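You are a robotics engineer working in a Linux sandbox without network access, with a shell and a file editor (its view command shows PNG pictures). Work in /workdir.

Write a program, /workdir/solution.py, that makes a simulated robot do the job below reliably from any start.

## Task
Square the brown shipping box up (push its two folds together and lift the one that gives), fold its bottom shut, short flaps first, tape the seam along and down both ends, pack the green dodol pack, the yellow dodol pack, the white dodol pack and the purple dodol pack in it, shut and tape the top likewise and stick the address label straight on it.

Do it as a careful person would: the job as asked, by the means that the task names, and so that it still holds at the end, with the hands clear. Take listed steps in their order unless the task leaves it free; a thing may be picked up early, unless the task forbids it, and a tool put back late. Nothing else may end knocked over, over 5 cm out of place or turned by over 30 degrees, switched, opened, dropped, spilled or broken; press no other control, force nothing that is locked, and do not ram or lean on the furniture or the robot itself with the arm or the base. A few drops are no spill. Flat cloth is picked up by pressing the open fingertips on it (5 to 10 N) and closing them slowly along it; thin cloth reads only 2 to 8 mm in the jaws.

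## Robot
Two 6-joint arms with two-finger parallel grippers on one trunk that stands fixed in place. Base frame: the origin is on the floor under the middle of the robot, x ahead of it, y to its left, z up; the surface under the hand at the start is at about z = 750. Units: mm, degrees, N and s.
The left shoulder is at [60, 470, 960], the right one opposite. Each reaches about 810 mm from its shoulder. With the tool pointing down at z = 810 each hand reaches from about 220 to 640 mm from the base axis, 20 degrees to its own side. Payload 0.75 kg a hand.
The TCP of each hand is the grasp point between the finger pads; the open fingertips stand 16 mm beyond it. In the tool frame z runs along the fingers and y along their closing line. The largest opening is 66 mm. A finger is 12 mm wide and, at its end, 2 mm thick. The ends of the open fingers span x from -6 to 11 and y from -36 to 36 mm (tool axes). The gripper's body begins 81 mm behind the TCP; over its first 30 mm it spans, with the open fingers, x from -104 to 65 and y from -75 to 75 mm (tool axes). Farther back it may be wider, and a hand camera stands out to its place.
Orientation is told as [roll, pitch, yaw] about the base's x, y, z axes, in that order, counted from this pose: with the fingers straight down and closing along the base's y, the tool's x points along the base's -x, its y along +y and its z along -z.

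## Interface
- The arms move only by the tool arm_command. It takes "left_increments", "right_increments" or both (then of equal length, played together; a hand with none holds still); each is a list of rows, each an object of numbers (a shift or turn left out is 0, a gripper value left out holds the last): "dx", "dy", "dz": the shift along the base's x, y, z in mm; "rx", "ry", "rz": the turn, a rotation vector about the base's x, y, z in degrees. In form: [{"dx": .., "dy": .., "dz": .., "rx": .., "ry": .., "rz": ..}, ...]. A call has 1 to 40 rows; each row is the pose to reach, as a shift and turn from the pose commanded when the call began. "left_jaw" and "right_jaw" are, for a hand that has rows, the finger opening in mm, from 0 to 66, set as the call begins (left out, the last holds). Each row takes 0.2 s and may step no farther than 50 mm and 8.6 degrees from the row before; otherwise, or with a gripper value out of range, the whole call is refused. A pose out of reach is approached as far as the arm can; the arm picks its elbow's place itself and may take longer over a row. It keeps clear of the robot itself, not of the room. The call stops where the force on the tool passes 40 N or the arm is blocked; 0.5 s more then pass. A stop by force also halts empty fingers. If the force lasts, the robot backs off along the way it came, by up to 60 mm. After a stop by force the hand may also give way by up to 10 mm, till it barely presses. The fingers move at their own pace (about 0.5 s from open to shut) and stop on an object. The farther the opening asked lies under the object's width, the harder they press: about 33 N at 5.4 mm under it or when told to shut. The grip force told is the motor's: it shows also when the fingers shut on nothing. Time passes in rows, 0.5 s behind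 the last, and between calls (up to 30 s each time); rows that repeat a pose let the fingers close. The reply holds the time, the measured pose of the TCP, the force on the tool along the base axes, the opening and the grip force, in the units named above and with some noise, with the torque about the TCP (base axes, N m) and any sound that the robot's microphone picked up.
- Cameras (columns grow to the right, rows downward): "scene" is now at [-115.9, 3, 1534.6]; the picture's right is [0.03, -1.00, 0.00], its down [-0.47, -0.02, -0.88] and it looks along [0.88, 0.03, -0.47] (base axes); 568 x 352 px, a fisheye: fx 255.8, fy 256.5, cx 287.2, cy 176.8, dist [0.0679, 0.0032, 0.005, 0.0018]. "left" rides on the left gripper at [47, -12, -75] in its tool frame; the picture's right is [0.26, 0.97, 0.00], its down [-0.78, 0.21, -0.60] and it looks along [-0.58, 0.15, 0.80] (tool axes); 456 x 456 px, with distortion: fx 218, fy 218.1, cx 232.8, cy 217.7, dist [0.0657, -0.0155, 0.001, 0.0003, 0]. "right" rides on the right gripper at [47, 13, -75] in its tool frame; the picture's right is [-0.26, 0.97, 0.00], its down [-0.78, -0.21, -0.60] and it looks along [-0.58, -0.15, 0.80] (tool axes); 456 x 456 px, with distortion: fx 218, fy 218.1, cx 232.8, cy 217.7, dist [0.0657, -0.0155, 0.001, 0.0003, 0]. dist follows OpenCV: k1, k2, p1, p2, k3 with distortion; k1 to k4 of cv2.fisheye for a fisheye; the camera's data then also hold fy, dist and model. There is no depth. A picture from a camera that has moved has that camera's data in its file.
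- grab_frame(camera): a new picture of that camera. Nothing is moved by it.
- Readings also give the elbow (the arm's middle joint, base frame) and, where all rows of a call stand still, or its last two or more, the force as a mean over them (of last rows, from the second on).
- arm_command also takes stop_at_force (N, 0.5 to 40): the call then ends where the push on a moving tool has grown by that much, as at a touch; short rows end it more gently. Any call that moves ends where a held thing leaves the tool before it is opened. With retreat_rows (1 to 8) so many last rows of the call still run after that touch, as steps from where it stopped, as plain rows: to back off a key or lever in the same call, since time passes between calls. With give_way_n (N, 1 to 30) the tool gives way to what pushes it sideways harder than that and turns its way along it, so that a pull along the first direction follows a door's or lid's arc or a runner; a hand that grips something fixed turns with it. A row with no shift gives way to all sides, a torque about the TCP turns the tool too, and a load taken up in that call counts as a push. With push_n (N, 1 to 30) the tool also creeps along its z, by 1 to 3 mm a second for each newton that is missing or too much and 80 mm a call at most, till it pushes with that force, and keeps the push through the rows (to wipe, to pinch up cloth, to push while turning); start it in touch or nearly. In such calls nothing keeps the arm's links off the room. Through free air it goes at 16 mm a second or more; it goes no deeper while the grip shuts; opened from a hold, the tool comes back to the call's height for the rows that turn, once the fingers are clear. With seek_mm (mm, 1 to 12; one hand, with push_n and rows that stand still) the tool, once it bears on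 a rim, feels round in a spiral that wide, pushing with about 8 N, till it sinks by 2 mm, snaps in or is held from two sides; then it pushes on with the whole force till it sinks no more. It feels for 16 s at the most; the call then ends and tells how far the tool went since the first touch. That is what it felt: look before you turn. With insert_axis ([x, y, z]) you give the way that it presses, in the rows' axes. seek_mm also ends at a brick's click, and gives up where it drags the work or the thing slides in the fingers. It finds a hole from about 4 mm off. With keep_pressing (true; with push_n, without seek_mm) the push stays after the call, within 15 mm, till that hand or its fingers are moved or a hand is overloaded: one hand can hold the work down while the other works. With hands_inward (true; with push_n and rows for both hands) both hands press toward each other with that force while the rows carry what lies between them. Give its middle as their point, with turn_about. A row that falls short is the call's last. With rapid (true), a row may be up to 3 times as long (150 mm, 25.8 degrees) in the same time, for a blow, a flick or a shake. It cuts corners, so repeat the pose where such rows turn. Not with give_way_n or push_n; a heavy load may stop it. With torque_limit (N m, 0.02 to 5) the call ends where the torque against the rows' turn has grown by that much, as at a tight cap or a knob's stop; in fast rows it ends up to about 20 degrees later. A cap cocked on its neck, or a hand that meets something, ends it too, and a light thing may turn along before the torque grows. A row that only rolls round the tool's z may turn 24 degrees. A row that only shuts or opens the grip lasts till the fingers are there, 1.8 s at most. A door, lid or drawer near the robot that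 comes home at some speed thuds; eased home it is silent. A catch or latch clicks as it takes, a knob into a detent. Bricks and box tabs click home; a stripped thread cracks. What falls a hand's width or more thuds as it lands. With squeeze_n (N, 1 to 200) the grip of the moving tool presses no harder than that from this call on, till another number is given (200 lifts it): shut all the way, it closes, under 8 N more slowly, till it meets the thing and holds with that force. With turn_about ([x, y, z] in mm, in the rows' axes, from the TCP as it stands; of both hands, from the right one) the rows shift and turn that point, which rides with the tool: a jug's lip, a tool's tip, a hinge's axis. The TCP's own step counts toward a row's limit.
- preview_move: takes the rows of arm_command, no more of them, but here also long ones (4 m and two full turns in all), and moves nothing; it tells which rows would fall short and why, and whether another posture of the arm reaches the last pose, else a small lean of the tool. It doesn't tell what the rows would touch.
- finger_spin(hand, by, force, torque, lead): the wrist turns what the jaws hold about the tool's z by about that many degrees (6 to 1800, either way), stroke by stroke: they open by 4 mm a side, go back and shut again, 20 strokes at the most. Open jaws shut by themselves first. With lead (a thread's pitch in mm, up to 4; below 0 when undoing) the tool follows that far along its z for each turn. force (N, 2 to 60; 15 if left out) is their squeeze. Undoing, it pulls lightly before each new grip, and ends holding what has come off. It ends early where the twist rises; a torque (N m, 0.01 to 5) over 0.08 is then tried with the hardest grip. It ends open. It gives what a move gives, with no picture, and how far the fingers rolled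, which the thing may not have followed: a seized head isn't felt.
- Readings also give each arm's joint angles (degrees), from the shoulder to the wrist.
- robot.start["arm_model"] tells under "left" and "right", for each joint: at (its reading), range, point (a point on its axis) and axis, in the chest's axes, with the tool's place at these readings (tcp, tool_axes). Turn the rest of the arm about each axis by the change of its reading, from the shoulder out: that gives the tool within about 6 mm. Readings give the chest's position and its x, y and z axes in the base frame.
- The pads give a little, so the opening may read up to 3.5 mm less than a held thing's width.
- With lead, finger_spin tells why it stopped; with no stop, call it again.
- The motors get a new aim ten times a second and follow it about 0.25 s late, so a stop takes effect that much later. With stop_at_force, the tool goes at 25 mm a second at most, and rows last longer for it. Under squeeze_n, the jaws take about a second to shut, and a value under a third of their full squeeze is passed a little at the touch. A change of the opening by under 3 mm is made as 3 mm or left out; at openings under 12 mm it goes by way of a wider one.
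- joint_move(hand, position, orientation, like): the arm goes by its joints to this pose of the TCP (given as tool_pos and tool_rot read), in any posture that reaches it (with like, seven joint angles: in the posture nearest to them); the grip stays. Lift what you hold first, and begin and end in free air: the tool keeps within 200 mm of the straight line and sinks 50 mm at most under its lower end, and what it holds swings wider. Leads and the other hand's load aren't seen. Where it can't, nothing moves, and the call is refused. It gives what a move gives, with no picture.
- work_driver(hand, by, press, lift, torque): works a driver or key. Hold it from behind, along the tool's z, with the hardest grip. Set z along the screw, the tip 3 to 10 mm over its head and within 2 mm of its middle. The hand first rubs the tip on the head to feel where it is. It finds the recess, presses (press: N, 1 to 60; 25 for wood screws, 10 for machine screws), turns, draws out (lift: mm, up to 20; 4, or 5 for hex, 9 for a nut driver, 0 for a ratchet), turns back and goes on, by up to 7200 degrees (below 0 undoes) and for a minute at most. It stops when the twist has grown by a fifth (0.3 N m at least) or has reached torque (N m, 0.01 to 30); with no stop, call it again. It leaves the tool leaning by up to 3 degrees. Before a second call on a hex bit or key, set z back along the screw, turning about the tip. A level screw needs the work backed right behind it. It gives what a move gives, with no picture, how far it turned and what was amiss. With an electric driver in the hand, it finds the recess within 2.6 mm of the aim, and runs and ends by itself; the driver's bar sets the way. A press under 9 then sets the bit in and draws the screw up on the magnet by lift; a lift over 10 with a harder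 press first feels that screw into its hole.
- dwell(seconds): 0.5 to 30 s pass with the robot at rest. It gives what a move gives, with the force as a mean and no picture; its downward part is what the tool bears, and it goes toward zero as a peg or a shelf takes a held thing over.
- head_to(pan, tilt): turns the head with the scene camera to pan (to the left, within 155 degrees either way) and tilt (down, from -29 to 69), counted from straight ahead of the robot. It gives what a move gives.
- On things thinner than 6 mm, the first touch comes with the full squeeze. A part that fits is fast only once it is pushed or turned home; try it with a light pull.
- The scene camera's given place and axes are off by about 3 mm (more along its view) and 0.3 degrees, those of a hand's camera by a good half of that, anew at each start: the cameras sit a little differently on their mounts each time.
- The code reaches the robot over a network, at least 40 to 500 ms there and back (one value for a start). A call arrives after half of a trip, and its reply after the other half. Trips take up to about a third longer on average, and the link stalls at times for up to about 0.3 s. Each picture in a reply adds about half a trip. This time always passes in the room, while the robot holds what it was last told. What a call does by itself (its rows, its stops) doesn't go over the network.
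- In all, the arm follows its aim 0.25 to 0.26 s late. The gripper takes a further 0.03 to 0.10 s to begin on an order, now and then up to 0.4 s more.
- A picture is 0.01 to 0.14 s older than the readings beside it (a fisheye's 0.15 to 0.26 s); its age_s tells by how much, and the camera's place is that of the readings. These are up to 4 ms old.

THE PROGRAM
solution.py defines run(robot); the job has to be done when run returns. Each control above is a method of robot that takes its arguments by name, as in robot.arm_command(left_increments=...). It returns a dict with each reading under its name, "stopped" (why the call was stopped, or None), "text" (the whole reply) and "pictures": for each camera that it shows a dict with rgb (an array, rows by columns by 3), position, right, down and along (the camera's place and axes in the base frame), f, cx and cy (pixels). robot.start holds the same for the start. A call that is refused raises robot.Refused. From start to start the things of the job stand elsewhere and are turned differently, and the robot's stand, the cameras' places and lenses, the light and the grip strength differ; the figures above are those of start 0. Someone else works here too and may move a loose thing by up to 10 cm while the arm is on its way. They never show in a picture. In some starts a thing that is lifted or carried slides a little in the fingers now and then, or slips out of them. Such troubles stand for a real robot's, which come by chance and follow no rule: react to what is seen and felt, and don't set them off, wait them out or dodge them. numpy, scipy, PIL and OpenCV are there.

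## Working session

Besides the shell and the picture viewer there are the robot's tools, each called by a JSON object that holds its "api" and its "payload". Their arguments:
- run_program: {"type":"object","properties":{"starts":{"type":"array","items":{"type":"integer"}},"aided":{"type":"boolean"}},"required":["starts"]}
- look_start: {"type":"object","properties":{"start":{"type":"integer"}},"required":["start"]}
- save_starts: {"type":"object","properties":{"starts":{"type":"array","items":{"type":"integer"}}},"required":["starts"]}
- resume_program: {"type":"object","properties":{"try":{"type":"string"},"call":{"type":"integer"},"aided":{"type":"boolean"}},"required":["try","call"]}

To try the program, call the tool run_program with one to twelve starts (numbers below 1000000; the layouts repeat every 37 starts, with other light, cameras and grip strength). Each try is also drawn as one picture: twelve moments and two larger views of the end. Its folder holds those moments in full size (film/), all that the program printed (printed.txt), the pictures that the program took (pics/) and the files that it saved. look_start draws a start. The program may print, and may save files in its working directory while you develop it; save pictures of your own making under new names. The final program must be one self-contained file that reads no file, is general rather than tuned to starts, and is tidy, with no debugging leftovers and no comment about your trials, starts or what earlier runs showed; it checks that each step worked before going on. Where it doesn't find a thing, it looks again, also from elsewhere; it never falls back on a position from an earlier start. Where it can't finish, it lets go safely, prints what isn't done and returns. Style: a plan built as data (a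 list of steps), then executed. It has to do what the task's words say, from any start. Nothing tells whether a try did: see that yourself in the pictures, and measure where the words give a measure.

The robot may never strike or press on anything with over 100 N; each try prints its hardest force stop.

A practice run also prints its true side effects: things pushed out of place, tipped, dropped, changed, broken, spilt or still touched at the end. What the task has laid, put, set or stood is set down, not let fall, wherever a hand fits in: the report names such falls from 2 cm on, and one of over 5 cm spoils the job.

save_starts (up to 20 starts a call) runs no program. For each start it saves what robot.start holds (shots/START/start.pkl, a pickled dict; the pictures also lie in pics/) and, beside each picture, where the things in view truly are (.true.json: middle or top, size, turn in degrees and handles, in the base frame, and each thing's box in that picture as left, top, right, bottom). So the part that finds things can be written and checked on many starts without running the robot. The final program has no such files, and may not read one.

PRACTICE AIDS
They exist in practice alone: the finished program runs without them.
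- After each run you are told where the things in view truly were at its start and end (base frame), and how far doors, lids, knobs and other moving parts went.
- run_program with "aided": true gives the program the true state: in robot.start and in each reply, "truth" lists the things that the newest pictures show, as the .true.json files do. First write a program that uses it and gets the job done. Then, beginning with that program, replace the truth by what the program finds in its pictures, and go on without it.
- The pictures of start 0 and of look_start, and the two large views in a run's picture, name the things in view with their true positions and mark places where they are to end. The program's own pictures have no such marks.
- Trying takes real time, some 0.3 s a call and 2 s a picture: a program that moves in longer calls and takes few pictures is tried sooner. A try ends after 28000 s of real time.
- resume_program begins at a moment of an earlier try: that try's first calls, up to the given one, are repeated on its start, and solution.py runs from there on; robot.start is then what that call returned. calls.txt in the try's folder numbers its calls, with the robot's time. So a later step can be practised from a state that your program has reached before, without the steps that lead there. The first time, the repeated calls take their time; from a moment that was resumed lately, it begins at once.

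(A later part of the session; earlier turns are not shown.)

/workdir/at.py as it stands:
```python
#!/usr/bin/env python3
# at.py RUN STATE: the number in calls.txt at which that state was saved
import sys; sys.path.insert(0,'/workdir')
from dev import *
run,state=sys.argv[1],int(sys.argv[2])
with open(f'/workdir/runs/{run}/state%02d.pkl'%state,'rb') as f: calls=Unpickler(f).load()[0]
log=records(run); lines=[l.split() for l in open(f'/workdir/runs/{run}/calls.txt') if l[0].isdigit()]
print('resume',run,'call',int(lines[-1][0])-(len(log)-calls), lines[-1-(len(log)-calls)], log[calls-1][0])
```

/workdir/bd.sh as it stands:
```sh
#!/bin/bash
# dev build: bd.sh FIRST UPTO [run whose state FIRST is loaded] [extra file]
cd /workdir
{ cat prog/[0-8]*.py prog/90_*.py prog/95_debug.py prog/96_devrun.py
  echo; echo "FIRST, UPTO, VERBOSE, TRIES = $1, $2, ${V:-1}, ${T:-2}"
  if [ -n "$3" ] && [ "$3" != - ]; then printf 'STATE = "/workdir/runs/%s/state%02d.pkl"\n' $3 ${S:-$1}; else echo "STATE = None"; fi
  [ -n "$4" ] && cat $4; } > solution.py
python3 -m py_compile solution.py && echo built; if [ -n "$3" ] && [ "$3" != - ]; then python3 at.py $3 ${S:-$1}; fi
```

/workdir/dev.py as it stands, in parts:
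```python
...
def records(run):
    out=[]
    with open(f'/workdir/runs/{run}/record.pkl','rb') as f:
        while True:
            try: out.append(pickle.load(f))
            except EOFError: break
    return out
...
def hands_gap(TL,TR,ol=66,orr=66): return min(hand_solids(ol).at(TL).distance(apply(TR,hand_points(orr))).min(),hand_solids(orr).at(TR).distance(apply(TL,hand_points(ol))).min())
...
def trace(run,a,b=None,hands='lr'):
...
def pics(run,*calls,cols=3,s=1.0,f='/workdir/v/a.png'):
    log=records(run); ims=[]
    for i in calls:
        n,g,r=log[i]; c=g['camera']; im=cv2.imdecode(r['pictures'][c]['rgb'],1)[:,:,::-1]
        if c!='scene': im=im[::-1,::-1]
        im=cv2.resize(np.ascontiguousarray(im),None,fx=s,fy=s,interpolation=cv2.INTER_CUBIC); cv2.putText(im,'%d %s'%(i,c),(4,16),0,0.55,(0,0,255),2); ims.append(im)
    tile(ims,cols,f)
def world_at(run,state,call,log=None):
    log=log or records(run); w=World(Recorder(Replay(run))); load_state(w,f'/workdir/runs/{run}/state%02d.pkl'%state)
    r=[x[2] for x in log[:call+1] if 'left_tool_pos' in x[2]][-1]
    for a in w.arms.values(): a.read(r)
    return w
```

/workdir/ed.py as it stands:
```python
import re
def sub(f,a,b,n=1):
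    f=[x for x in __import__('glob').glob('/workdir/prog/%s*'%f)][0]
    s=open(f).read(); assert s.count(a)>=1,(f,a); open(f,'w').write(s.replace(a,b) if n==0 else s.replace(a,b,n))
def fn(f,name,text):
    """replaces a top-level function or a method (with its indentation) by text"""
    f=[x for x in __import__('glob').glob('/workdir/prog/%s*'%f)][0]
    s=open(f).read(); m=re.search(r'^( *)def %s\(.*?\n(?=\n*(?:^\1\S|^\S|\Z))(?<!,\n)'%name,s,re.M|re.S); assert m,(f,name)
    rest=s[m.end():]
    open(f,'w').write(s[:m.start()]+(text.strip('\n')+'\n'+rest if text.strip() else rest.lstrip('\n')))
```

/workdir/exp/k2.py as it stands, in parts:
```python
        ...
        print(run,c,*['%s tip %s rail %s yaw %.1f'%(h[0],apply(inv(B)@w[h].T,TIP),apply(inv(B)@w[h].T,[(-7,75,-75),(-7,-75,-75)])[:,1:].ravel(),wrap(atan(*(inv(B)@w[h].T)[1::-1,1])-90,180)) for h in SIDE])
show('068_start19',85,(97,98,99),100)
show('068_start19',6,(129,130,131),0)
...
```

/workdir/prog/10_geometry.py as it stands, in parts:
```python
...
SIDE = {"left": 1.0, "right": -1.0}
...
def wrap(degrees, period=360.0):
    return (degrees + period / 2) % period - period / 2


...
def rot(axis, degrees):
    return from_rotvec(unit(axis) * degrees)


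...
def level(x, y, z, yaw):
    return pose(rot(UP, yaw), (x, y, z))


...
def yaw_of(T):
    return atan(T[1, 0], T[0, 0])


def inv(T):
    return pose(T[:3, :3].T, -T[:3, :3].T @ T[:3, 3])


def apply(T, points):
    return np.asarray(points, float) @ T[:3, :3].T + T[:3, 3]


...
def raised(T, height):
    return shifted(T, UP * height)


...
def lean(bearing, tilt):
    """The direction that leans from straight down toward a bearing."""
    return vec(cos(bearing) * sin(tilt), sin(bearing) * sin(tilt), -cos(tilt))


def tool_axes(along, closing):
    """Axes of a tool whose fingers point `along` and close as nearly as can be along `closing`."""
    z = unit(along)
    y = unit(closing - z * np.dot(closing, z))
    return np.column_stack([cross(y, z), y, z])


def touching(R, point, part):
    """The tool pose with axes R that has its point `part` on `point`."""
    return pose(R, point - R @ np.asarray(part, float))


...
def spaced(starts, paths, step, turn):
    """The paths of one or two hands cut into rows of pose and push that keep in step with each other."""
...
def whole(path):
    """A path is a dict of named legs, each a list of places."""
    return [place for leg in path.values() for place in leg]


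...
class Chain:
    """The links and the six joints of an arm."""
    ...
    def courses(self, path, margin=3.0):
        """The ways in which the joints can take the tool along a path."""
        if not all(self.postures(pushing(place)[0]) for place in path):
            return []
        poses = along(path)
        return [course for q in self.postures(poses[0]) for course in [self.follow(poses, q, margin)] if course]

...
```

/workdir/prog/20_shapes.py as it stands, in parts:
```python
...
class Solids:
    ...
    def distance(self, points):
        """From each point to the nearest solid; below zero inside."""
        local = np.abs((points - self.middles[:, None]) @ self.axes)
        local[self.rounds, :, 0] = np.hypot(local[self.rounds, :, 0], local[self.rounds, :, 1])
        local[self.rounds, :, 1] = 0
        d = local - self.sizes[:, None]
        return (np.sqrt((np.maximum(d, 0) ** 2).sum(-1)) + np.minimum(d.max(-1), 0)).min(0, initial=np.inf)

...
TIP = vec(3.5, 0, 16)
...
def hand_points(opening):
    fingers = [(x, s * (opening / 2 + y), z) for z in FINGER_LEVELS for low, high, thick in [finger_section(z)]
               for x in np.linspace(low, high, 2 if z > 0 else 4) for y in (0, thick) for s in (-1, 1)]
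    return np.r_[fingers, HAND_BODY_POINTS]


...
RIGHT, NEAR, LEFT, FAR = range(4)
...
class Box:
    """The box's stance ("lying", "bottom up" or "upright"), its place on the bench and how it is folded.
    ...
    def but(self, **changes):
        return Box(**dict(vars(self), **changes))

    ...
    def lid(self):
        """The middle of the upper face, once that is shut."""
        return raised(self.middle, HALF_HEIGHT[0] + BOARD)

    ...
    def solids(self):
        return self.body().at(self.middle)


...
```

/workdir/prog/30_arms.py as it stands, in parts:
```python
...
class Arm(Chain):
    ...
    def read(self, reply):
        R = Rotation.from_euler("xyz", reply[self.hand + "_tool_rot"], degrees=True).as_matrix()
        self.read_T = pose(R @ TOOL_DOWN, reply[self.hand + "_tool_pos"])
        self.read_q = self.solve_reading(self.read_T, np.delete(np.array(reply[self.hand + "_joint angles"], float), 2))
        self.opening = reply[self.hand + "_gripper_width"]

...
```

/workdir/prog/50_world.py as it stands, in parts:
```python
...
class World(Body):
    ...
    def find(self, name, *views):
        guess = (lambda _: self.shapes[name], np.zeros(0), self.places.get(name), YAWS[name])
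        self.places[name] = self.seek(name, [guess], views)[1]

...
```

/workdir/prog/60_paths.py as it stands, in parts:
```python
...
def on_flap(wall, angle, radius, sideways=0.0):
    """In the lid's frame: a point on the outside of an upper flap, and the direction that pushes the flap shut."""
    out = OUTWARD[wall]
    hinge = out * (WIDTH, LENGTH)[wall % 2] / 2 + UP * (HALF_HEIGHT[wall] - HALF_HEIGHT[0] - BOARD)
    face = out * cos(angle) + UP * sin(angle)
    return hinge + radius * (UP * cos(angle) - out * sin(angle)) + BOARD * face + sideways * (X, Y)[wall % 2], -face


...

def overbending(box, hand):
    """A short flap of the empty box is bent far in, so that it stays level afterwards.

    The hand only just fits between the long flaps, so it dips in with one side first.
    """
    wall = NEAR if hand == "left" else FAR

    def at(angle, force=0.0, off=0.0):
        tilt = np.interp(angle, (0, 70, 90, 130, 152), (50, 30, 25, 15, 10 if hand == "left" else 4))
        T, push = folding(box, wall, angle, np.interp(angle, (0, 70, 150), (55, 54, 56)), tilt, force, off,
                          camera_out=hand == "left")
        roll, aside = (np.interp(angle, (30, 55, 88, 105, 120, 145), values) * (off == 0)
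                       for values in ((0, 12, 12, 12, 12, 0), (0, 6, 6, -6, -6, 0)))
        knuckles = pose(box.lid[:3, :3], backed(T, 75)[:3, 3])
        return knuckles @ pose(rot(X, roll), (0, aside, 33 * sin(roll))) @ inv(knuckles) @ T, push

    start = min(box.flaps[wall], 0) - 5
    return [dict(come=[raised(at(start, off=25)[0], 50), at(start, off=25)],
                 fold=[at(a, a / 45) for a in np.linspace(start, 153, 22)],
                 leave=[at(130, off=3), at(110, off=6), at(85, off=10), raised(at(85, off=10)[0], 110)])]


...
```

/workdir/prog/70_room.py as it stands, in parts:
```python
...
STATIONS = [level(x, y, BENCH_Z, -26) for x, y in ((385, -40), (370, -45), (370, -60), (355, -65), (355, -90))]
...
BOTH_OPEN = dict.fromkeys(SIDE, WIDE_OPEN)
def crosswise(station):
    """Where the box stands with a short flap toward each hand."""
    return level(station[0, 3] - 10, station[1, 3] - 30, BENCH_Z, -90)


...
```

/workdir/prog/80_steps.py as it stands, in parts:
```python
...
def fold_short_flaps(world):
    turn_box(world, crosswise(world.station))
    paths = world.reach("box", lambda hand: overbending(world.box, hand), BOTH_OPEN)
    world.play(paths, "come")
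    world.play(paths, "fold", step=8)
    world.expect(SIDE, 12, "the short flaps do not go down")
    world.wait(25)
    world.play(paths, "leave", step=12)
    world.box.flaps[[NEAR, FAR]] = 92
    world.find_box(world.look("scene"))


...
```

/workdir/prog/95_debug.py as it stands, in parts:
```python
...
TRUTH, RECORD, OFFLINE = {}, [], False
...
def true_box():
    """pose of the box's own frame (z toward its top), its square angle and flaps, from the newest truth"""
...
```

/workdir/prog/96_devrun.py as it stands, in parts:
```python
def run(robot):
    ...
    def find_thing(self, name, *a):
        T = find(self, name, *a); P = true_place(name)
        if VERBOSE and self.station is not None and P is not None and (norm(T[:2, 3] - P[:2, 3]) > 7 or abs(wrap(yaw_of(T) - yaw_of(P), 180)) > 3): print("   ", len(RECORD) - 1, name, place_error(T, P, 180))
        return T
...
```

{"api": "resume_program", "payload": {"try": "067_start20", "call": 155, "aided": true}}

```text
start 20: the program ran to its end; ended at 545 s after 15 calls; force stops 1, the hardest at 40 N; side effects: order left bottom is still touched; order right bottom is still touched; order soursop is still touched; order ginger is still touched; order coconut is still touched; order yam is still touched; picture: runs/070_start20/film.png
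truly, at the start (base frame, mm): brown shipping box middle [432.0, -9.0, 752.0], turned -85.0 degrees; green dodol pack middle [311.0, 299.0, 768.0], turned 112.0 degrees; brown shipping box inside top [390.0, -13.0, 833.0], turned -85.0 degrees; yellow dodol pack middle [347.0, 173.0, 768.0], turned 86.0 degrees; white dodol pack middle [416.0, 288.0, 768.0], turned -13.0 degrees; purple dodol pack middle [472.0, 182.0, 768.0], turned -49.0 degrees; address label middle [576.0, 194.0, 825.0], turned -87.0 degrees; brown shipping box left bottom flap middle [344.0, 14.0, 758.0], turned to 0.0 degrees (shut 90.0, open 0.0); brown shipping box front bottom flap middle [343.0, -16.0, 752.0], turned to 0.0 degrees (shut 90.0, open 0.0); brown shipping box left wall middle [429.0, 21.0, 758.0], turned to 2.0 degrees (shut 90.0, open 0.0); brown shipping box back bottom flap middle [356.0, -176.0, 761.0], turned to 0.0 degrees (shut 90.0, open 0.0); brown shipping box back wall middle [444.0, -169.0, 761.0], turned to 178.0 degrees (shut 90.0, open 0.0); brown shipping box left top flap middle [514.0, 27.0, 758.0], turned to 0.0 degrees (shut 90.0, open 0.0); brown shipping box front top flap middle [520.0, -2.0, 752.0], turned to 0.0 degrees (shut 90.0, open 0.0); brown shipping box back top flap middle [533.0, -162.0, 761.0], turned to 0.0 degrees (shut 90.0, open 0.0); label feeder middle [614.0, 195.0, 787.0], turned -87.0 degrees
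truly, at the end (base frame, mm): brown shipping box middle [314.0, -72.0, 879.0], turned -90.0 degrees; green dodol pack middle [59.0, 78.0, 851.0], turned 90.0 degrees; brown shipping box inside top [396.0, -72.0, 921.0], turned -90.0 degrees; yellow dodol pack middle [-41.0, 78.0, 851.0], turned 90.0 degrees; white dodol pack middle [57.0, 208.0, 851.0], turned -90.0 degrees; purple dodol pack middle [-40.0, 208.0, 851.0], turned -90.0 degrees; address label middle [576.0, 194.0, 825.0], turned -87.0 degrees; brown shipping box left bottom flap middle [396.0, -1.0, 931.0], turned to 78.9 degrees (shut 90.0, open 0.0); brown shipping box right bottom flap middle [396.0, -144.0, 928.0], turned to 83.1 degrees (shut 90.0, open 0.0); brown shipping box right wall middle [396.0, -184.0, 879.0], turned to 89.5 degrees (shut 90.0, open 0.0); brown shipping box left wall middle [396.0, 39.0, 879.0], turned to 89.5 degrees (shut 90.0, open 0.0); brown shipping box front bottom flap middle [315.0, -72.0, 968.0], turned to 1.2 degrees (shut 90.0, open 0.0); brown shipping box back bottom flap middle [478.0, -73.0, 968.0], turned to 0.3 degrees (shut 90.0, open 0.0); brown shipping box back wall middle [478.0, -73.0, 879.0], turned to 90.5 degrees (shut 90.0, open 0.0); brown shipping box left top flap middle [396.0, 39.0, 794.0], turned to 0.0 degrees (shut 90.0, open 0.0); brown shipping box back top flap middle [475.0, -73.0, 790.0], turned to 4.2 degrees (shut 90.0, open 0.0)
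truly, parts that move: brown shipping box left bottom flap turns from 90 (shut) to 0 (open) degrees: 0 at the start, 0 to 79.8 on the way, 78.9 at the end; brown shipping box front bottom flap turns from 90 (shut) to 0 (open) degrees: 0 at the start, 0 to 1.3 on the way, 1.2 at the end; brown shipping box left wall turns from 90 (shut) to 0 (open) degrees: 2 at the start, 2 to 89.8 on the way, 89.5 at the end; brown shipping box back bottom flap turns from 90 (shut) to 0 (open) degrees: 0 at the start, 0 to 0.3 on the way, 0.3 at the end; brown shipping box back wall turns from 90 (shut) to 0 (open) degrees: 178 at the start, 90.2 to 178 on the way, 90.5 at the end; brown shipping box left top flap turns from 90 (shut) to 0 (open) degrees: 0 at the start, 0 to 0 on the way, 0 at the end; brown shipping box front top flap turns from 90 (shut) to 0 (open) degrees: 0 at the start, 0 to 0.2 on the way, 0.2 at the end; brown shipping box back top flap turns from 90 (shut) to 0 (open) degrees: 0 at the start, 0 to 4.2 on the way, 4.2 at the end
    8 box b 375 -69 -90 sq 90 [1 1 0 0] TRUE sq 90 [0 0 0 0] err -3.7 0.2 0.0 yaw -0.2 tilt 0
FAILED 12 a move was stopped: stopped in row 34 (right hand): the force on the tool passed its limit at 40 N (the readings are from after the stop); the commanded pose is now the measured one ['fold_short_flaps', 'play', 'go', 'send'] 
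    box b 375 -69 -90 sq 90 [1 1 0 0] TRUE sq 90 [ 1 79  0 83] err -3.3 -20.8 0.0 yaw -0.2 tilt 0 low [0 0 4 0]
```

```bash
cd /workdir; python3 - <<'EOF'
from dev import *
trace('070_start20',8,16)
pics('070_start20',13,14,15,s=1.3)
w=world_at('067_start20',5,0)
log=records('070_start20')
b=Box('bottom up',level(375,-69,750,-90))
for h in SIDE:
    w[h].read(log[12][2]); T=inv(b.lid)@w[h].T; print(h,apply(T,TIP),apply(T,[(-30,75,-75),(-30,-75,-75),(15,75,-75),(15,-75,-75)]).round().tolist())
    rows=spaced({h:overbending(b,h)[0]['come'][-1] for h in SIDE},{h:overbending(b,h)[0]['fold'] for h in SIDE},8,7)[h]
    print(len(rows),[apply(inv(b.lid)@rows[k][0],TIP).round().tolist() for k in (26,28,30,33)])
EOF
```

```text
8 pic scene
9 arm_c t536 l [370  86 983] F[ 1 -1  4] j66.0 | r [ 374 -238  980] F[0 0 5] j66.0
10 arm_c t543 l [400   6 949] F[ 9 -9  8] j66.0 | r [ 396 -150  951] F[7 4 8] j66.0 stopped in row 34 (right hand): the force on the tool passed its limit at 40 N (the readings are from after the stop); the commanded pose is now the measured one
11 joint t544 l [401   6 950] F[-8 10  0] j66.0 | r [ 396 -149  951] F[7 4 8] j66.0
12 joint t545 l [401   6 950] F[-7  8  1] j66.0 | r [ 397 -149  952] F[-6 -9  1] j66.0
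13 pic scene
14 pic left
15 pic right
left [-68.8  24.5   7.3] [[-63.0, 81.0, 116.0], [-65.0, -66.0, 90.0], [-106.0, 84.0, 103.0], [-108.0, -63.0, 76.0]]
37 [[-55.0, 15.0, -1.0], [-56.0, 12.0, -14.0], [-60.0, 9.0, -27.0], [-65.0, 4.0, -40.0]]
right [68.6 25.5  7.2] [[127.0, 84.0, 98.0], [127.0, -63.0, 68.0], [84.0, 81.0, 111.0], [84.0, -66.0, 81.0]]
37 [[55.0, 15.0, -1.0], [56.0, 12.0, -15.0], [60.0, 9.0, -27.0], [65.0, 4.0, -40.0]]
```

View /workdir/v/a.png

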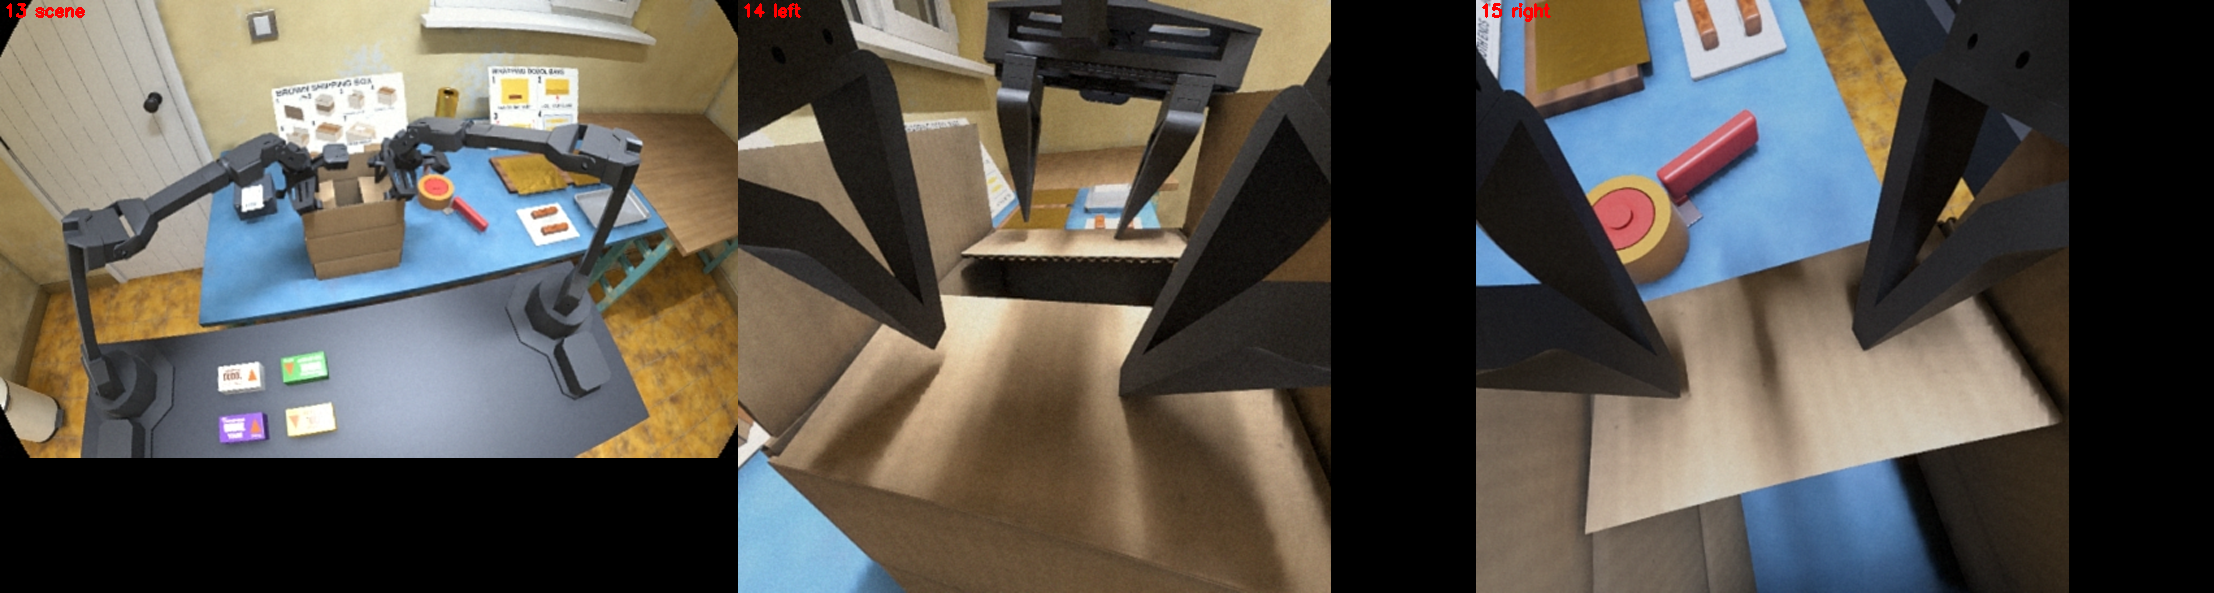

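```bash
cd /workdir; cat runs/068_start19/printed.txt | cut -c1-200 | tail -22; python3 - <<'EOF'
from dev import *
for run in ('068_start19','067_start20'):
    log=records(run); st=[int(f[-6:-4]) for f in glob.glob(f'runs/{run}/state0*.pkl')]
    w=world_at(run,5,0,log); TRUTH.clear()
    print(run,len(log))
    for i,(n,a,r) in enumerate(log):
        TRUTH.update({x["name"].replace("brown shipping box", "box"): dict(x, call=i) for x in r.get("truth", [])})
        if 'left_tool_pos' in r and true_box() is not None:
            T=true_box()[0]
            if abs(T[2,2])<0.9 or r['left_tool_pos'][1]>120 or r['right_tool_pos'][1]<-260: continue
            L=level(T[0,3],T[1,3],750+129+51.5,-90+wrap(yaw_of(T)+90,180)); s=''
            for h in SIDE:
                w[h].read(r); H=inv(L)@w[h].T; s+=' %s tip %s rail %s roll %.1f'%(h[0],apply(H,TIP).round(1),apply(H,(0,0,-75)).round(1),np.degrees(np.arcsin(H[2,1])))
            print(i,n[:5],'box %.1f %.1f'%(T[0,3],T[1,3]),s)
EOF
```

```text
    27 box l 455 -131 -77 sq 2 [0 0 0 0] TRUE sq 2 [0 0 0 0] err -1.2 4.6 -0.1 yaw 0.1 tilt 0
    32 box l 433 -127 -76 sq 2 [0 0 0 0]
FAILED 32 the box does not stay where it is put ['loosen', 'lay_out'] 
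    box l 433 -127 -76 sq 2 [0 0 0 0]
    38 box l 433 -127 -76 sq 2 [0 0 0 0]
    48 box l 433 -128 -76 sq 2 [0 0 0 0] TRUE sq 2 [0 0 0 0] err -1.2 3.1 -0.2 yaw -0.3 tilt 0
    59 box l 428 -123 -76 sq 20 [0 0 0 0]
    65 box l 431 -125 -75 sq 19 [0 0 0 0] TRUE sq 19 [0 0 0 0] err 1.1 2.4 -0.1 yaw -0.0 tilt 0
    76 box l 441 -123 -74 sq 89 [0 0 0 0]
3 square the box up call 76 t 580 
    81 box l 441 -122 -74 sq 89 [0 0 0 0] TRUE sq 89 [0 0 0 0] err -1.2 3.0 0.0 yaw -0.3 tilt 0
    89 box b 373 -76 -90 sq 91 [ 0 -1  0  1] TRUE sq 89 [0 0 0 0] err -0.7 0.3 0.0 yaw 0.1 tilt 0
4 stand the box bottom up call 89 t 611 
    97 box b 376 -77 -90 sq 92 [ 2 -1 -1 -1] TRUE sq 89 [0 0 0 0] err -0.1 2.7 -0.0 yaw 0.3 tilt 0
FAILED 99 the short flaps do not go down ['fold_short_flaps', 'expect'] 
    box b 376 -77 -90 sq 92 [ 2 -1 -1 -1] TRUE sq 89 [  0 103   0 153] err -0.2 3.0 -0.2 yaw -0.9 tilt 0
    109 box b 372 -123 -87 sq 92 [-1  4  1  7] TRUE sq 88 [ 0 55  0 86] err -0.9 2.4 -0.0 yaw -0.5 tilt 0
    113 box b 373 -123 -88 sq 91 [ 1 12  0  9] TRUE sq 88 [ 0 55  0 86] err -0.7 3.4 -0.0 yaw -1.6 tilt 0
    123 box b 366 -70 -90 sq 93 [-5 18  2 18]
    129 box b 366 -70 -90 sq 92 [-1 22  2 23] TRUE sq 88 [ 0 55  0 86] err -1.2 0.7 2.0 yaw 0.5 tilt 1
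    134 box b 370 -69 -92 sq 90 [-4 92  3 92] TRUE sq 89 [ 0 92  0 91] err -1.7 3.3 2.0 yaw -1.9 tilt 1
5 fold the bottom's short flaps call 134 t 741 
068_start19 135
91 arm_c box 372.7 -76.9  l tip [-150.5   -0.1   92.6] rail [-217.9   -0.   153.9] roll -0.0 r tip [-7.2 87.1 95.5] rail [ 27.   86.8 179.9] roll -0.2
92 arm_c box 372.7 -76.9  l tip [-149.9   -0.5   92. ] rail [-217.3   -0.4  153.3] roll -0.0 r tip [-6.2 88.3 94.5] rail [ 27.3  87.4 179.2] roll -0.5
93 arm_c box 372.8 -77.0  l tip [-149.8   -1.4   89.9] rail [-217.    -1.   151.4] roll -0.2 r tip [127.5  17.8 110.4] rail [196.7  24.3 169.3] roll 15.2
94 arm_c box 372.8 -77.0  l tip [-149.7   -1.4   89.7] rail [-216.9   -1.1  151.2] roll -0.2 r tip [148.3  -0.1  95.6] rail [220.4  -0.1 151.1] roll -0.1
98 arm_c box 372.8 -77.0  l tip [-147.7    2.1   44.8] rail [-215.1    2.   106. ] roll -0.1 r tip [150.6   1.5  44.9] rail [222.6   1.7 100.6] roll 0.0
99 arm_c box 372.5 -76.9  l tip [-68.   13.4 -12.2] rail [-86.5   8.2  76.8] roll 3.5 r tip [ 79.3   8.  -51.8] rail [89.5  7.  38.7] roll 0.5
103 joint box 371.5 -77.5  l tip [-67.6  13.3 -10.5] rail [-85.7   8.1  78.6] roll 3.6 r tip [ 79.4   9.  -52. ] rail [89.1  7.8 38.6] roll 0.6
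104 joint box 371.5 -78.0  l tip [-68.1  13.4  -9.8] rail [-86.3   8.1  79.2] roll 3.6 r tip [ 77.6   9.8 -51.8] rail [87.4  8.5 38.8] roll 0.7
126 arm_c box 365.4 -71.5  l tip [-129.6   -1.8  100.1] rail [-192.5   -2.   166. ] roll -0.2 r tip [128.9   0.8 103.4] rail [196.9   1.9 164. ] roll -0.3
130 arm_c box 365.4 -71.5  l tip [-124.9    0.1   55. ] rail [-187.    -0.6  121.6] roll 0.2 r tip [123.4   0.1  55.4] rail [190.1   0.6 117.4] roll 0.3
131 arm_c box 366.5 -71.0  l tip [-75.3   3.7 -47. ] rail [-88.9   2.6  43.1] roll 0.6 r tip [ 78.2   3.9 -52.5] rail [88.2  3.6 38. ] roll 0.1
132 dwell box 366.6 -71.0  l tip [-78.    2.1 -52.8] rail [-90.4   1.7  37.5] roll 0.2 r tip [ 77.6   4.  -53.8] rail [87.1  3.8 36.8] roll 0.0
133 arm_c box 366.5 -71.0  l tip [-58.9  -0.1 123.3] rail [-96.3  -0.5 206.4] roll 0.0 r tip [ 58.1   0.5 123.8] rail [101.6   0.7 203.8] roll -0.0
067_start20 72
60 arm_c box 375.0 -72.7  l tip [-150.4    0.2   94.3] rail [-218.     0.4  155.4] roll -0.1 r tip [-7.2 83.  96.2] rail [ 27.3  82.7 180.5] roll -0.2
61 arm_c box 375.0 -72.7  l tip [-150.1    0.1   93.7] rail [-217.7    0.3  154.8] roll -0.2 r tip [-6.8 83.1 96.3] rail [ 27.3  82.8 180.7] roll -0.2
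62 arm_c box 375.0 -72.8  l tip [-149.9   -0.4   91.3] rail [-217.3   -0.   152.5] roll -0.4 r tip [128.1  12.2 107.3] rail [197.6  16.4 166. ] roll 13.0
63 arm_c box 375.0 -72.8  l tip [-149.9   -0.5   91. ] rail [-217.3   -0.   152.2] roll -0.4 r tip [144.5  -0.7  95.7] rail [216.5  -1.9 151.4] roll 0.1
67 arm_c box 375.0 -72.8  l tip [-150.2   -0.3   45.5] rail [-217.4    0.3  107. ] roll -0.2 r tip [144.9   0.3  44. ] rail [216.6  -0.2 100.1] roll 0.2
68 arm_c box 375.3 -72.5  l tip [-82.3   4.5 -52.3] rail [-94.7   4.5  37.9] roll -0.0 r tip [ 74.6   3.1 -51.2] rail [84.9  2.7 39.3] roll 0.2
69 dwell box 375.0 -72.5  l tip [-82.3   5.  -54.5] rail [-94.1   5.2  35.8] roll -0.1 r tip [ 74.2   3.5 -52.2] rail [83.9  3.3 38.4] roll 0.1
70 arm_c box 375.0 -72.8  l tip [-62.1   1.2 122.6] rail [-99.2   1.5 205.8] roll -0.0 r tip [ 53.2   0.6 124.9] rail [ 96.9   0.1 204.8] roll 0.3
```

```bash
cd /workdir; python3 - <<'EOF'
from ed import *
fn('60','overbending','''
def overbending(box, hand):
    """A short flap of the empty box is bent far in, so that it stays level afterwards.

    The hand fits between the long flaps best when it leans aside, and pushes with its lower fingertip.
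    """
    wall = NEAR if hand == "left" else FAR

    def at(angle, force=0.0, off=0.0):
        tilt = np.interp(angle, (0, 70, 90, 130, 152), (50, 30, 25, 15, 10 if hand == "left" else 4))
        R = rot(X, 27) @ tool_axes(lean(0, SIDE[hand] * tilt), -Y)
        point, inward = on_flap(wall, angle, 55, 14)
        T = touching(R, point - inward * (off + 7.5 * abs(R[:, 0] @ inward)), TIP + Y * OVERBENDING_OPENING / 2)
        return box.lid @ T, box.lid[:3, :3] @ inward * force

    start = min(box.flaps[wall], 0) - 5
    return [dict(come=[raised(at(start, off=25)[0], 50), at(start, off=25)],
                 fold=[at(a, a / 45) for a in np.linspace(start, 153, 12)],
                 leave=[at(130, off=3), at(110, off=6), at(85, off=10), raised(at(85, off=10)[0], 110)])]
''')
sub('60','def overbending','OVERBENDING_OPENING = 50.0\n\n\ndef overbending')
sub('80','overbending(world.box, hand), BOTH_OPEN)','overbending(world.box, hand), dict.fromkeys(SIDE, OVERBENDING_OPENING))')
EOF
python3 - <<'EOF'
from dev import *
b=Box('bottom up',crosswise(STATIONS[0]))
P=np.array([(x,y,z) for y in (-75,75) for x in (-30,15) for z in (-75,)])
ps={h:overbending(b,h)[0] for h in SIDE}
for h in SIDE:
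    p=ps[h]; print(h,[len(Chain(h).courses(whole(overbending(Box('bottom up',crosswise(s)),h)[0]))) for s in STATIONS], 'x-axis',(inv(b.lid)@p['fold'][-1][0])[:3,0].round(2))
    for a,(T,_) in list(zip(np.linspace(-5,153,12),p['fold']))[3::2]:
        Q=apply(inv(b.lid)@T,P); S=b.but(flaps=(0,a,0,a)).solids()
        print('%4.0f'%a,*['%s'%np.round(q-(0,0,77.5)).astype(int) for q in Q],'clear %.0f own %.0f'%(S[[0,1,2,3,8,10]].distance(apply(T,hand_points(50))).min(),S[[9,11]].distance(apply(T,hand_points(50))).min()))
print([round(hands_gap(a[0],c[0],50,50)) for a,c in zip(ps['left']['fold'],ps['right']['fold'])])
EOF
```

```text
left [1, 1, 1, 1, 1] x-axis [ 1.  -0.1  0.1]
  38 [-164   81   51] [-129   68   76] [-164  -53  -17] [-129  -66    8] clear 15 own -1
  67 [-137   75   40] [-98  65  61] [-137  -58  -28] [-98 -69  -7] clear 7 own -1
  96 [-122   71   24] [-81  63  40] [-122  -62  -44] [-81 -70 -28] clear -1 own -1
 124 [-117   68    6] [-74  62  18] [-117  -66  -62] [-74 -72 -50] clear -1 own -1
 153 [-124   65   -9] [-80  62  -2] [-124  -69  -77] [-80 -72 -70] clear 0 own -1
right [1, 1, 1, 1, 1] x-axis [ 1.   0.  -0.1]
  38 [112  61  89] [147  74  64] [112 -72  21] [147 -59  -5] clear 15 own -1
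  67 [79 60 71] [118  70  50] [ 79 -74   3] [118 -63 -18] clear 7 own -1
  96 [60 59 48] [102  67  32] [ 60 -74 -20] [102 -66 -36] clear -2 own -1
 124 [53 59 23] [96 65 12] [ 53 -74 -45] [ 96 -69 -56] clear -2 own -1
 153 [49 61 -1] [94 62 -4] [ 49 -73 -69] [ 94 -71 -72] clear 0 own -1
[235, 205, 175, 147, 110, 78, 55, 37, 23, 15, 8, 7]
```

```bash
cd /workdir; python3 - <<'EOF'
from ed import *
sub('60','tool_axes(lean(0, SIDE[hand] * tilt), -Y)','tool_axes(lean(0, SIDE[hand] * tilt), Y)')
sub('60','TIP + Y * OVERBENDING_OPENING / 2','TIP - Y * OVERBENDING_OPENING / 2')
sub('60','on_flap(wall, angle, 55, 14)','on_flap(wall, angle, 55, 15)')
EOF
python3 - <<'EOF'
from dev import *
b=Box('bottom up',crosswise(STATIONS[0]))
P=np.array([(x,y,z) for y in (-75,75) for x in (-30,15) for z in (-75,)])
ps={h:overbending(b,h)[0] for h in SIDE}
for h in SIDE:
    p=ps[h]; print(h,[len(Chain(h).courses(whole(overbending(Box('bottom up',crosswise(s)),h)[0]))) for s in STATIONS], 'x-axis',(inv(b.lid)@p['fold'][-1][0])[:3,0].round(2))
    for a,(T,_) in list(zip(np.linspace(-5,153,12),p['fold']))[5::3]:
        Q=apply(inv(b.lid)@T,P); S=b.but(flaps=(0,a,0,a)).solids()
        print('%4.0f'%a,*['%s'%np.round(q-(0,0,77.5)).astype(int) for q in Q],'clear %.0f own %.0f'%(S[[0,1,2,3,8,10]].distance(apply(T,hand_points(50))).min(),S[[9,11]].distance(apply(T,hand_points(50))).min()))
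print([round(hands_gap(a[0],c[0],50,50)) for a,c in zip(ps['left']['fold'],ps['right']['fold'])])
EOF
T=1 ./bd.sh 5 9 067_start20
```

```text
left [1, 1, 1, 1, 1] x-axis [-1.   0.1 -0.1]
  67 [-79 -73   3] [-118  -62  -18] [-79  61  71] [-118   71   50] clear 8 own -1
 110 [-55 -74 -32] [-98 -67 -46] [-55  60  36] [-98  67  22] clear -2 own -1
 153 [-58 -73 -67] [-103  -69  -74] [-58  61   1] [-103   64   -6] clear 0 own -2
right [1, 1, 1, 1, 1] x-axis [-1.  -0.   0.1]
  67 [137 -57 -28] [ 98 -68  -7] [137  76  40] [98 66 61] clear 8 own -1
 110 [118 -63 -53] [ 76 -70 -39] [118  70  15] [76 63 29] clear -1 own -1
 153 [116 -70 -73] [ 71 -71 -70] [116  64  -5] [71 63 -2] clear -1 own -2
[235, 205, 175, 147, 110, 78, 55, 37, 23, 15, 9, 9]
built
resume 067_start20 call 155 ['155', '513.5', 's', 'grab_frame'] grab_frame
```

{"api": "resume_program", "payload": {"try": "067_start20", "call": 155, "aided": true}}

```text
start 20: the program ran to its end; ended at 660 s after 43 calls; force stops 0; side effects: order back bottom is still touched; order front bottom is still touched; order soursop is still touched; order ginger is still touched; order coconut is still touched; order yam is still touched; picture: runs/071_start20/film.png
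truly, at the start (base frame, mm): brown shipping box middle [432.0, -9.0, 752.0], turned -85.0 degrees; green dodol pack middle [311.0, 299.0, 768.0], turned 112.0 degrees; brown shipping box inside top [390.0, -13.0, 833.0], turned -85.0 degrees; yellow dodol pack middle [347.0, 173.0, 768.0], turned 86.0 degrees; white dodol pack middle [416.0, 288.0, 768.0], turned -13.0 degrees; purple dodol pack middle [472.0, 182.0, 768.0], turned -49.0 degrees; address label middle [576.0, 194.0, 825.0], turned -87.0 degrees; brown shipping box left bottom flap middle [344.0, 14.0, 758.0], turned to 0.0 degrees (shut 90.0, open 0.0); brown shipping box front bottom flap middle [343.0, -16.0, 752.0], turned to 0.0 degrees (shut 90.0, open 0.0); brown shipping box left wall middle [429.0, 21.0, 758.0], turned to 2.0 degrees (shut 90.0, open 0.0); brown shipping box back bottom flap middle [356.0, -176.0, 761.0], turned to 0.0 degrees (shut 90.0, open 0.0); brown shipping box back wall middle [444.0, -169.0, 761.0], turned to 178.0 degrees (shut 90.0, open 0.0); brown shipping box left top flap middle [514.0, 27.0, 758.0], turned to 0.0 degrees (shut 90.0, open 0.0); brown shipping box front top flap middle [520.0, -2.0, 752.0], turned to 0.0 degrees (shut 90.0, open 0.0); brown shipping box back top flap middle [533.0, -162.0, 761.0], turned to 0.0 degrees (shut 90.0, open 0.0); label feeder middle [614.0, 195.0, 787.0], turned -87.0 degrees
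truly, at the end (base frame, mm): brown shipping box middle [343.0, -122.0, 879.0], turned -25.0 degrees; green dodol pack middle [59.0, 78.0, 851.0], turned 90.0 degrees; yellow dodol pack middle [-41.0, 79.0, 851.0], turned 90.0 degrees; white dodol pack middle [57.0, 208.0, 851.0], turned -90.0 degrees; purple dodol pack middle [-40.0, 208.0, 851.0], turned -90.0 degrees; brown shipping box left bottom flap middle [315.0, -19.0, 923.0], turned to 90.0 degrees (shut 90.0, open 0.0); brown shipping box back bottom flap middle [399.0, -13.0, 927.0], turned to 90.3 degrees (shut 90.0, open 0.0); brown shipping box front bottom flap middle [361.0, -85.0, 927.0], turned to 90.3 degrees (shut 90.0, open 0.0); brown shipping box back wall middle [416.0, 24.0, 879.0], turned to 91.3 degrees (shut 90.0, open 0.0); red tape gun middle [496.0, -370.0, 779.0], turned 23.0 degrees; brown shipping box left wall middle [279.0, -1.0, 879.0], turned to 88.7 degrees (shut 90.0, open 0.0); brown shipping box left top flap middle [279.0, -1.0, 794.0], turned to 0.0 degrees (shut 90.0, open 0.0); brown shipping box front top flap middle [345.0, -119.0, 790.0], turned to 4.5 degrees (shut 90.0, open 0.0); brown shipping box right top flap middle [481.0, -97.0, 794.0], turned to -0.0 degrees (shut 90.0, open 0.0); dodol bar middle [388.0, -672.0, 769.0], turned -87.0 degrees; small plastic board middle [355.0, -672.0, 754.0], turned -90.0 degrees
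truly, parts that move: brown shipping box left bottom flap turns from 90 (shut) to 0 (open) degrees: 0 at the start, 0 to 145.4 on the way, 90 at the end; brown shipping box front bottom flap turns from 90 (shut) to 0 (open) degrees: 0 at the start, -2.3 to 90.3 on the way, 90.3 at the end; brown shipping box left wall turns from 90 (shut) to 0 (open) degrees: 2 at the start, 2 to 89.9 on the way, 88.7 at the end; brown shipping box back bottom flap turns from 90 (shut) to 0 (open) degrees: 0 at the start, 0 to 90.3 on the way, 90.3 at the end; brown shipping box back wall turns from 90 (shut) to 0 (open) degrees: 178 at the start, 90.1 to 178 on the way, 91.3 at the end; brown shipping box left top flap turns from 90 (shut) to 0 (open) degrees: 0 at the start, 0 to 0 on the way, 0 at the end; brown shipping box front top flap turns from 90 (shut) to 0 (open) degrees: 0 at the start, 0 to 4.5 on the way, 4.5 at the end; brown shipping box back top flap turns from 90 (shut) to 0 (open) degrees: 0 at the start, -2.6 to 0.9 on the way, -2.6 at the end
    8 box b 375 -70 -91 sq 90 [1 1 1 1] TRUE sq 90 [0 0 0 0] err -3.3 -0.3 -0.0 yaw -0.5 tilt 0
    13 box b 373 -69 -90 sq 90 [-2 92  1 92] TRUE sq 90 [ 0 88  0 90] err -3.5 -0.5 -0.0 yaw -0.4 tilt 0
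5 fold the bottom's short flaps call 13 t 572 
    18 box b 373 -70 -90 sq 91 [ 0 92  2 92] TRUE sq 90 [ 0 88  0 90] err -3.1 -0.4 -0.0 yaw -0.3 tilt 0
    26 box b 381 -40 -25 sq 91 [ 0 92  1 92] TRUE sq 89 [ 0 88  0 90] err -2.2 3.2 -0.0 yaw -0.3 tilt 0
    33 box b 383 -40 -26 sq 91 [-1 92  2 92] TRUE sq 89 [ 0 88  0 90] err -1.0 3.8 -0.0 yaw -0.4 tilt 0
Traceback (most recent call last):
  File "solution.py", line 2368, in run
    for action in actions: action(world)
                           ~~~~~~^^^^^^^
  File "solution.py", line 2055, in tape
    take_gun(world)
    ~~~~~~~~^^^^^^^
  File "solution.py", line 2026, in take_gun
    paths = world.reach("gun", lambda _: taking_gun(world.places["gun"]), {"right": GUN_OPENING})
  File "solution.py", line 1158, in reach
    self.find(name, *views)
    ~~~~~~~~~^^^^^^^^^^^^^^
  File "solution.py", line 2348, in find_thing
    if VERBOSE and self.station is not None and P is not None and (norm(T[:2, 3] - P[:2, 3]) > 7 or abs(wrap(yaw_of(T) - yaw_of(P), 180)) > 3): print("   ", len(RECORD) - 1, name, place_error(T, P, 180))
                                                                        ~^^^^^^^
TypeError: 'NoneType' object is not subscriptable
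```

```bash
cd /workdir; python3 - <<'EOF'
from ed import *
sub('96','T = find(self, name, *a); P','find(self, name, *a); T = self.places[name]; P')
sub('60','fold=[at(a, a / 45) for a in np.linspace(start, 153, 12)]','fold=[at(a, a / 32) for a in np.linspace(start, 155, 12)]')
EOF
T=1 ./bd.sh 6 9 071_start20
```

```text
built
resume 071_start20 call 168 ['168', '572.4', 's', 'grab_frame'] grab_frame
```

{"api": "resume_program", "payload": {"try": "071_start20", "call": 168, "aided": true}}

```text
start 20: the program ran to its end; ended at 905 s after 101 calls; force stops 0; side effects: order soursop is still touched; order ginger is still touched; order coconut is still touched; order yam is still touched; picture: runs/072_start20/film.png
truly, at the start (base frame, mm): brown shipping box middle [432.0, -9.0, 752.0], turned -85.0 degrees; green dodol pack middle [311.0, 299.0, 768.0], turned 112.0 degrees; brown shipping box inside top [390.0, -13.0, 833.0], turned -85.0 degrees; yellow dodol pack middle [347.0, 173.0, 768.0], turned 86.0 degrees; white dodol pack middle [416.0, 288.0, 768.0], turned -13.0 degrees; purple dodol pack middle [472.0, 182.0, 768.0], turned -49.0 degrees; address label middle [576.0, 194.0, 825.0], turned -87.0 degrees; brown shipping box left bottom flap middle [344.0, 14.0, 758.0], turned to 0.0 degrees (shut 90.0, open 0.0); brown shipping box front bottom flap middle [343.0, -16.0, 752.0], turned to 0.0 degrees (shut 90.0, open 0.0); brown shipping box left wall middle [429.0, 21.0, 758.0], turned to 2.0 degrees (shut 90.0, open 0.0); brown shipping box back bottom flap middle [356.0, -176.0, 761.0], turned to 0.0 degrees (shut 90.0, open 0.0); brown shipping box back wall middle [444.0, -169.0, 761.0], turned to 178.0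 degrees (shut 90.0, open 0.0); brown shipping box left top flap middle [514.0, 27.0, 758.0], turned to 0.0 degrees (shut 90.0, open 0.0); brown shipping box front top flap middle [520.0, -2.0, 752.0], turned to 0.0 degrees (shut 90.0, open 0.0); brown shipping box back top flap middle [533.0, -162.0, 761.0], turned to 0.0 degrees (shut 90.0, open 0.0); label feeder middle [614.0, 195.0, 787.0], turned -87.0 degrees
truly, at the end (base frame, mm): brown shipping box middle [413.0, 30.0, 800.0], turned -24.0 degrees; green dodol pack middle [59.0, 78.0, 851.0], turned 90.0 degrees; brown shipping box inside top [379.0, -45.0, 758.0], turned -24.0 degrees; yellow dodol pack middle [-41.0, 78.0, 851.0], turned 90.0 degrees; white dodol pack middle [57.0, 208.0, 851.0], turned -90.0 degrees; purple dodol pack middle [-40.0, 208.0, 851.0], turned -90.0 degrees; address label middle [576.0, 194.0, 825.0], turned -87.0 degrees; dodol bar middle [388.0, -672.0, 769.0], turned -87.0 degrees; dodol bar middle [322.0, -672.0, 769.0], turned -90.0 degrees; small plastic board middle [355.0, -672.0, 754.0], turned -90.0 degrees
truly, parts that move: brown shipping box left bottom flap turns from 90 (shut) to 0 (open) degrees: 0 at the start, 0 to 145.4 on the way, 89.9 at the end; brown shipping box front bottom flap turns from 90 (shut) to 0 (open) degrees: 0 at the start, -2.8 to 90.3 on the way, 90.2 at the end; brown shipping box left wall turns from 90 (shut) to 0 (open) degrees: 2 at the start, 2 to 89.9 on the way, 88.2 at the end; brown shipping box back bottom flap turns from 90 (shut) to 0 (open) degrees: 0 at the start, 0 to 90.3 on the way, 90.2 at the end; brown shipping box back wall turns from 90 (shut) to 0 (open) degrees: 178 at the start, 90.1 to 178 on the way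, 91.8 at the end; brown shipping box left top flap turns from 90 (shut) to 0 (open) degrees: 0 at the start, 0 to 0 on the way, 0 at the end; brown shipping box front top flap turns from 90 (shut) to 0 (open) degrees: 0 at the start, -31.7 to 4.6 on the way, -15.8 at the end; brown shipping box back top flap turns from 90 (shut) to 0 (open) degrees: 0 at the start, -35 to 1.2 on the way, -18 at the end
    5 box b 373 -70 -90 sq 91 [ 0 92  2 92] TRUE sq 90 [ 0 88  0 90] err -3.2 -0.4 0.0 yaw -0.3 tilt 0
    13 box b 381 -38 -25 sq 91 [ 0 92  1 92] TRUE sq 89 [ 0 88  0 90] err -2.3 2.3 0.0 yaw 0.2 tilt 0
    20 box b 382 -39 -26 sq 91 [-1 92  2 92] TRUE sq 89 [ 0 88  0 90] err -0.8 2.5 0.0 yaw -0.3 tilt 0
    34 box b 379 -46 -25 sq 91 [90 90 90 90] TRUE sq 89 [90 90 90 90] err -2.7 2.8 -0.0 yaw 0.5 tilt 0 low [ 4  0 -2  0]
    37 in hand gun [  0.1 -10.7  -0.7] [ 0. -1.  9.]
    58 box b 381 -43 -25 sq 91 [90 90 90 90]
6 shut and tape the bottom call 58 t 773 r, r, r r, r, r r, r, r, r, r r r snap
    65 box b 383 -43 -26 sq 91 [90 90 90 90] TRUE sq 89 [90 90 90 90] err -0.5 3.1 -0.0 yaw -0.4 tilt 0
    75 box u 381 -86 -120 sq 90 [0 1 3 3] TRUE sq 88 [0 0 1 0] err -2.1 -1.4 0.0 yaw 0.5 tilt 0
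7 turn the box over call 75 t 823 
    79 box u 381 -87 -121 sq 90 [0 1 4 4] TRUE sq 88 [0 0 1 0] err -1.8 -1.5 0.0 yaw -0.4 tilt 0
    87 box u 380 -40 -26 sq 90 [ 0 -1  2  3] TRUE sq 88 [0 0 1 0] err -3.2 3.0 -0.0 yaw -0.2 tilt 0
    94 box u 380 -40 -26 sq 90 [2 3 2 3] TRUE sq 88 [0 0 1 0] err -3.0 3.2 0.0 yaw 0.1 tilt 0
    101 box u 380 -41 -25 sq 90 [-18   0 -13  -1]
8 open the top wide call 101 t 905
```

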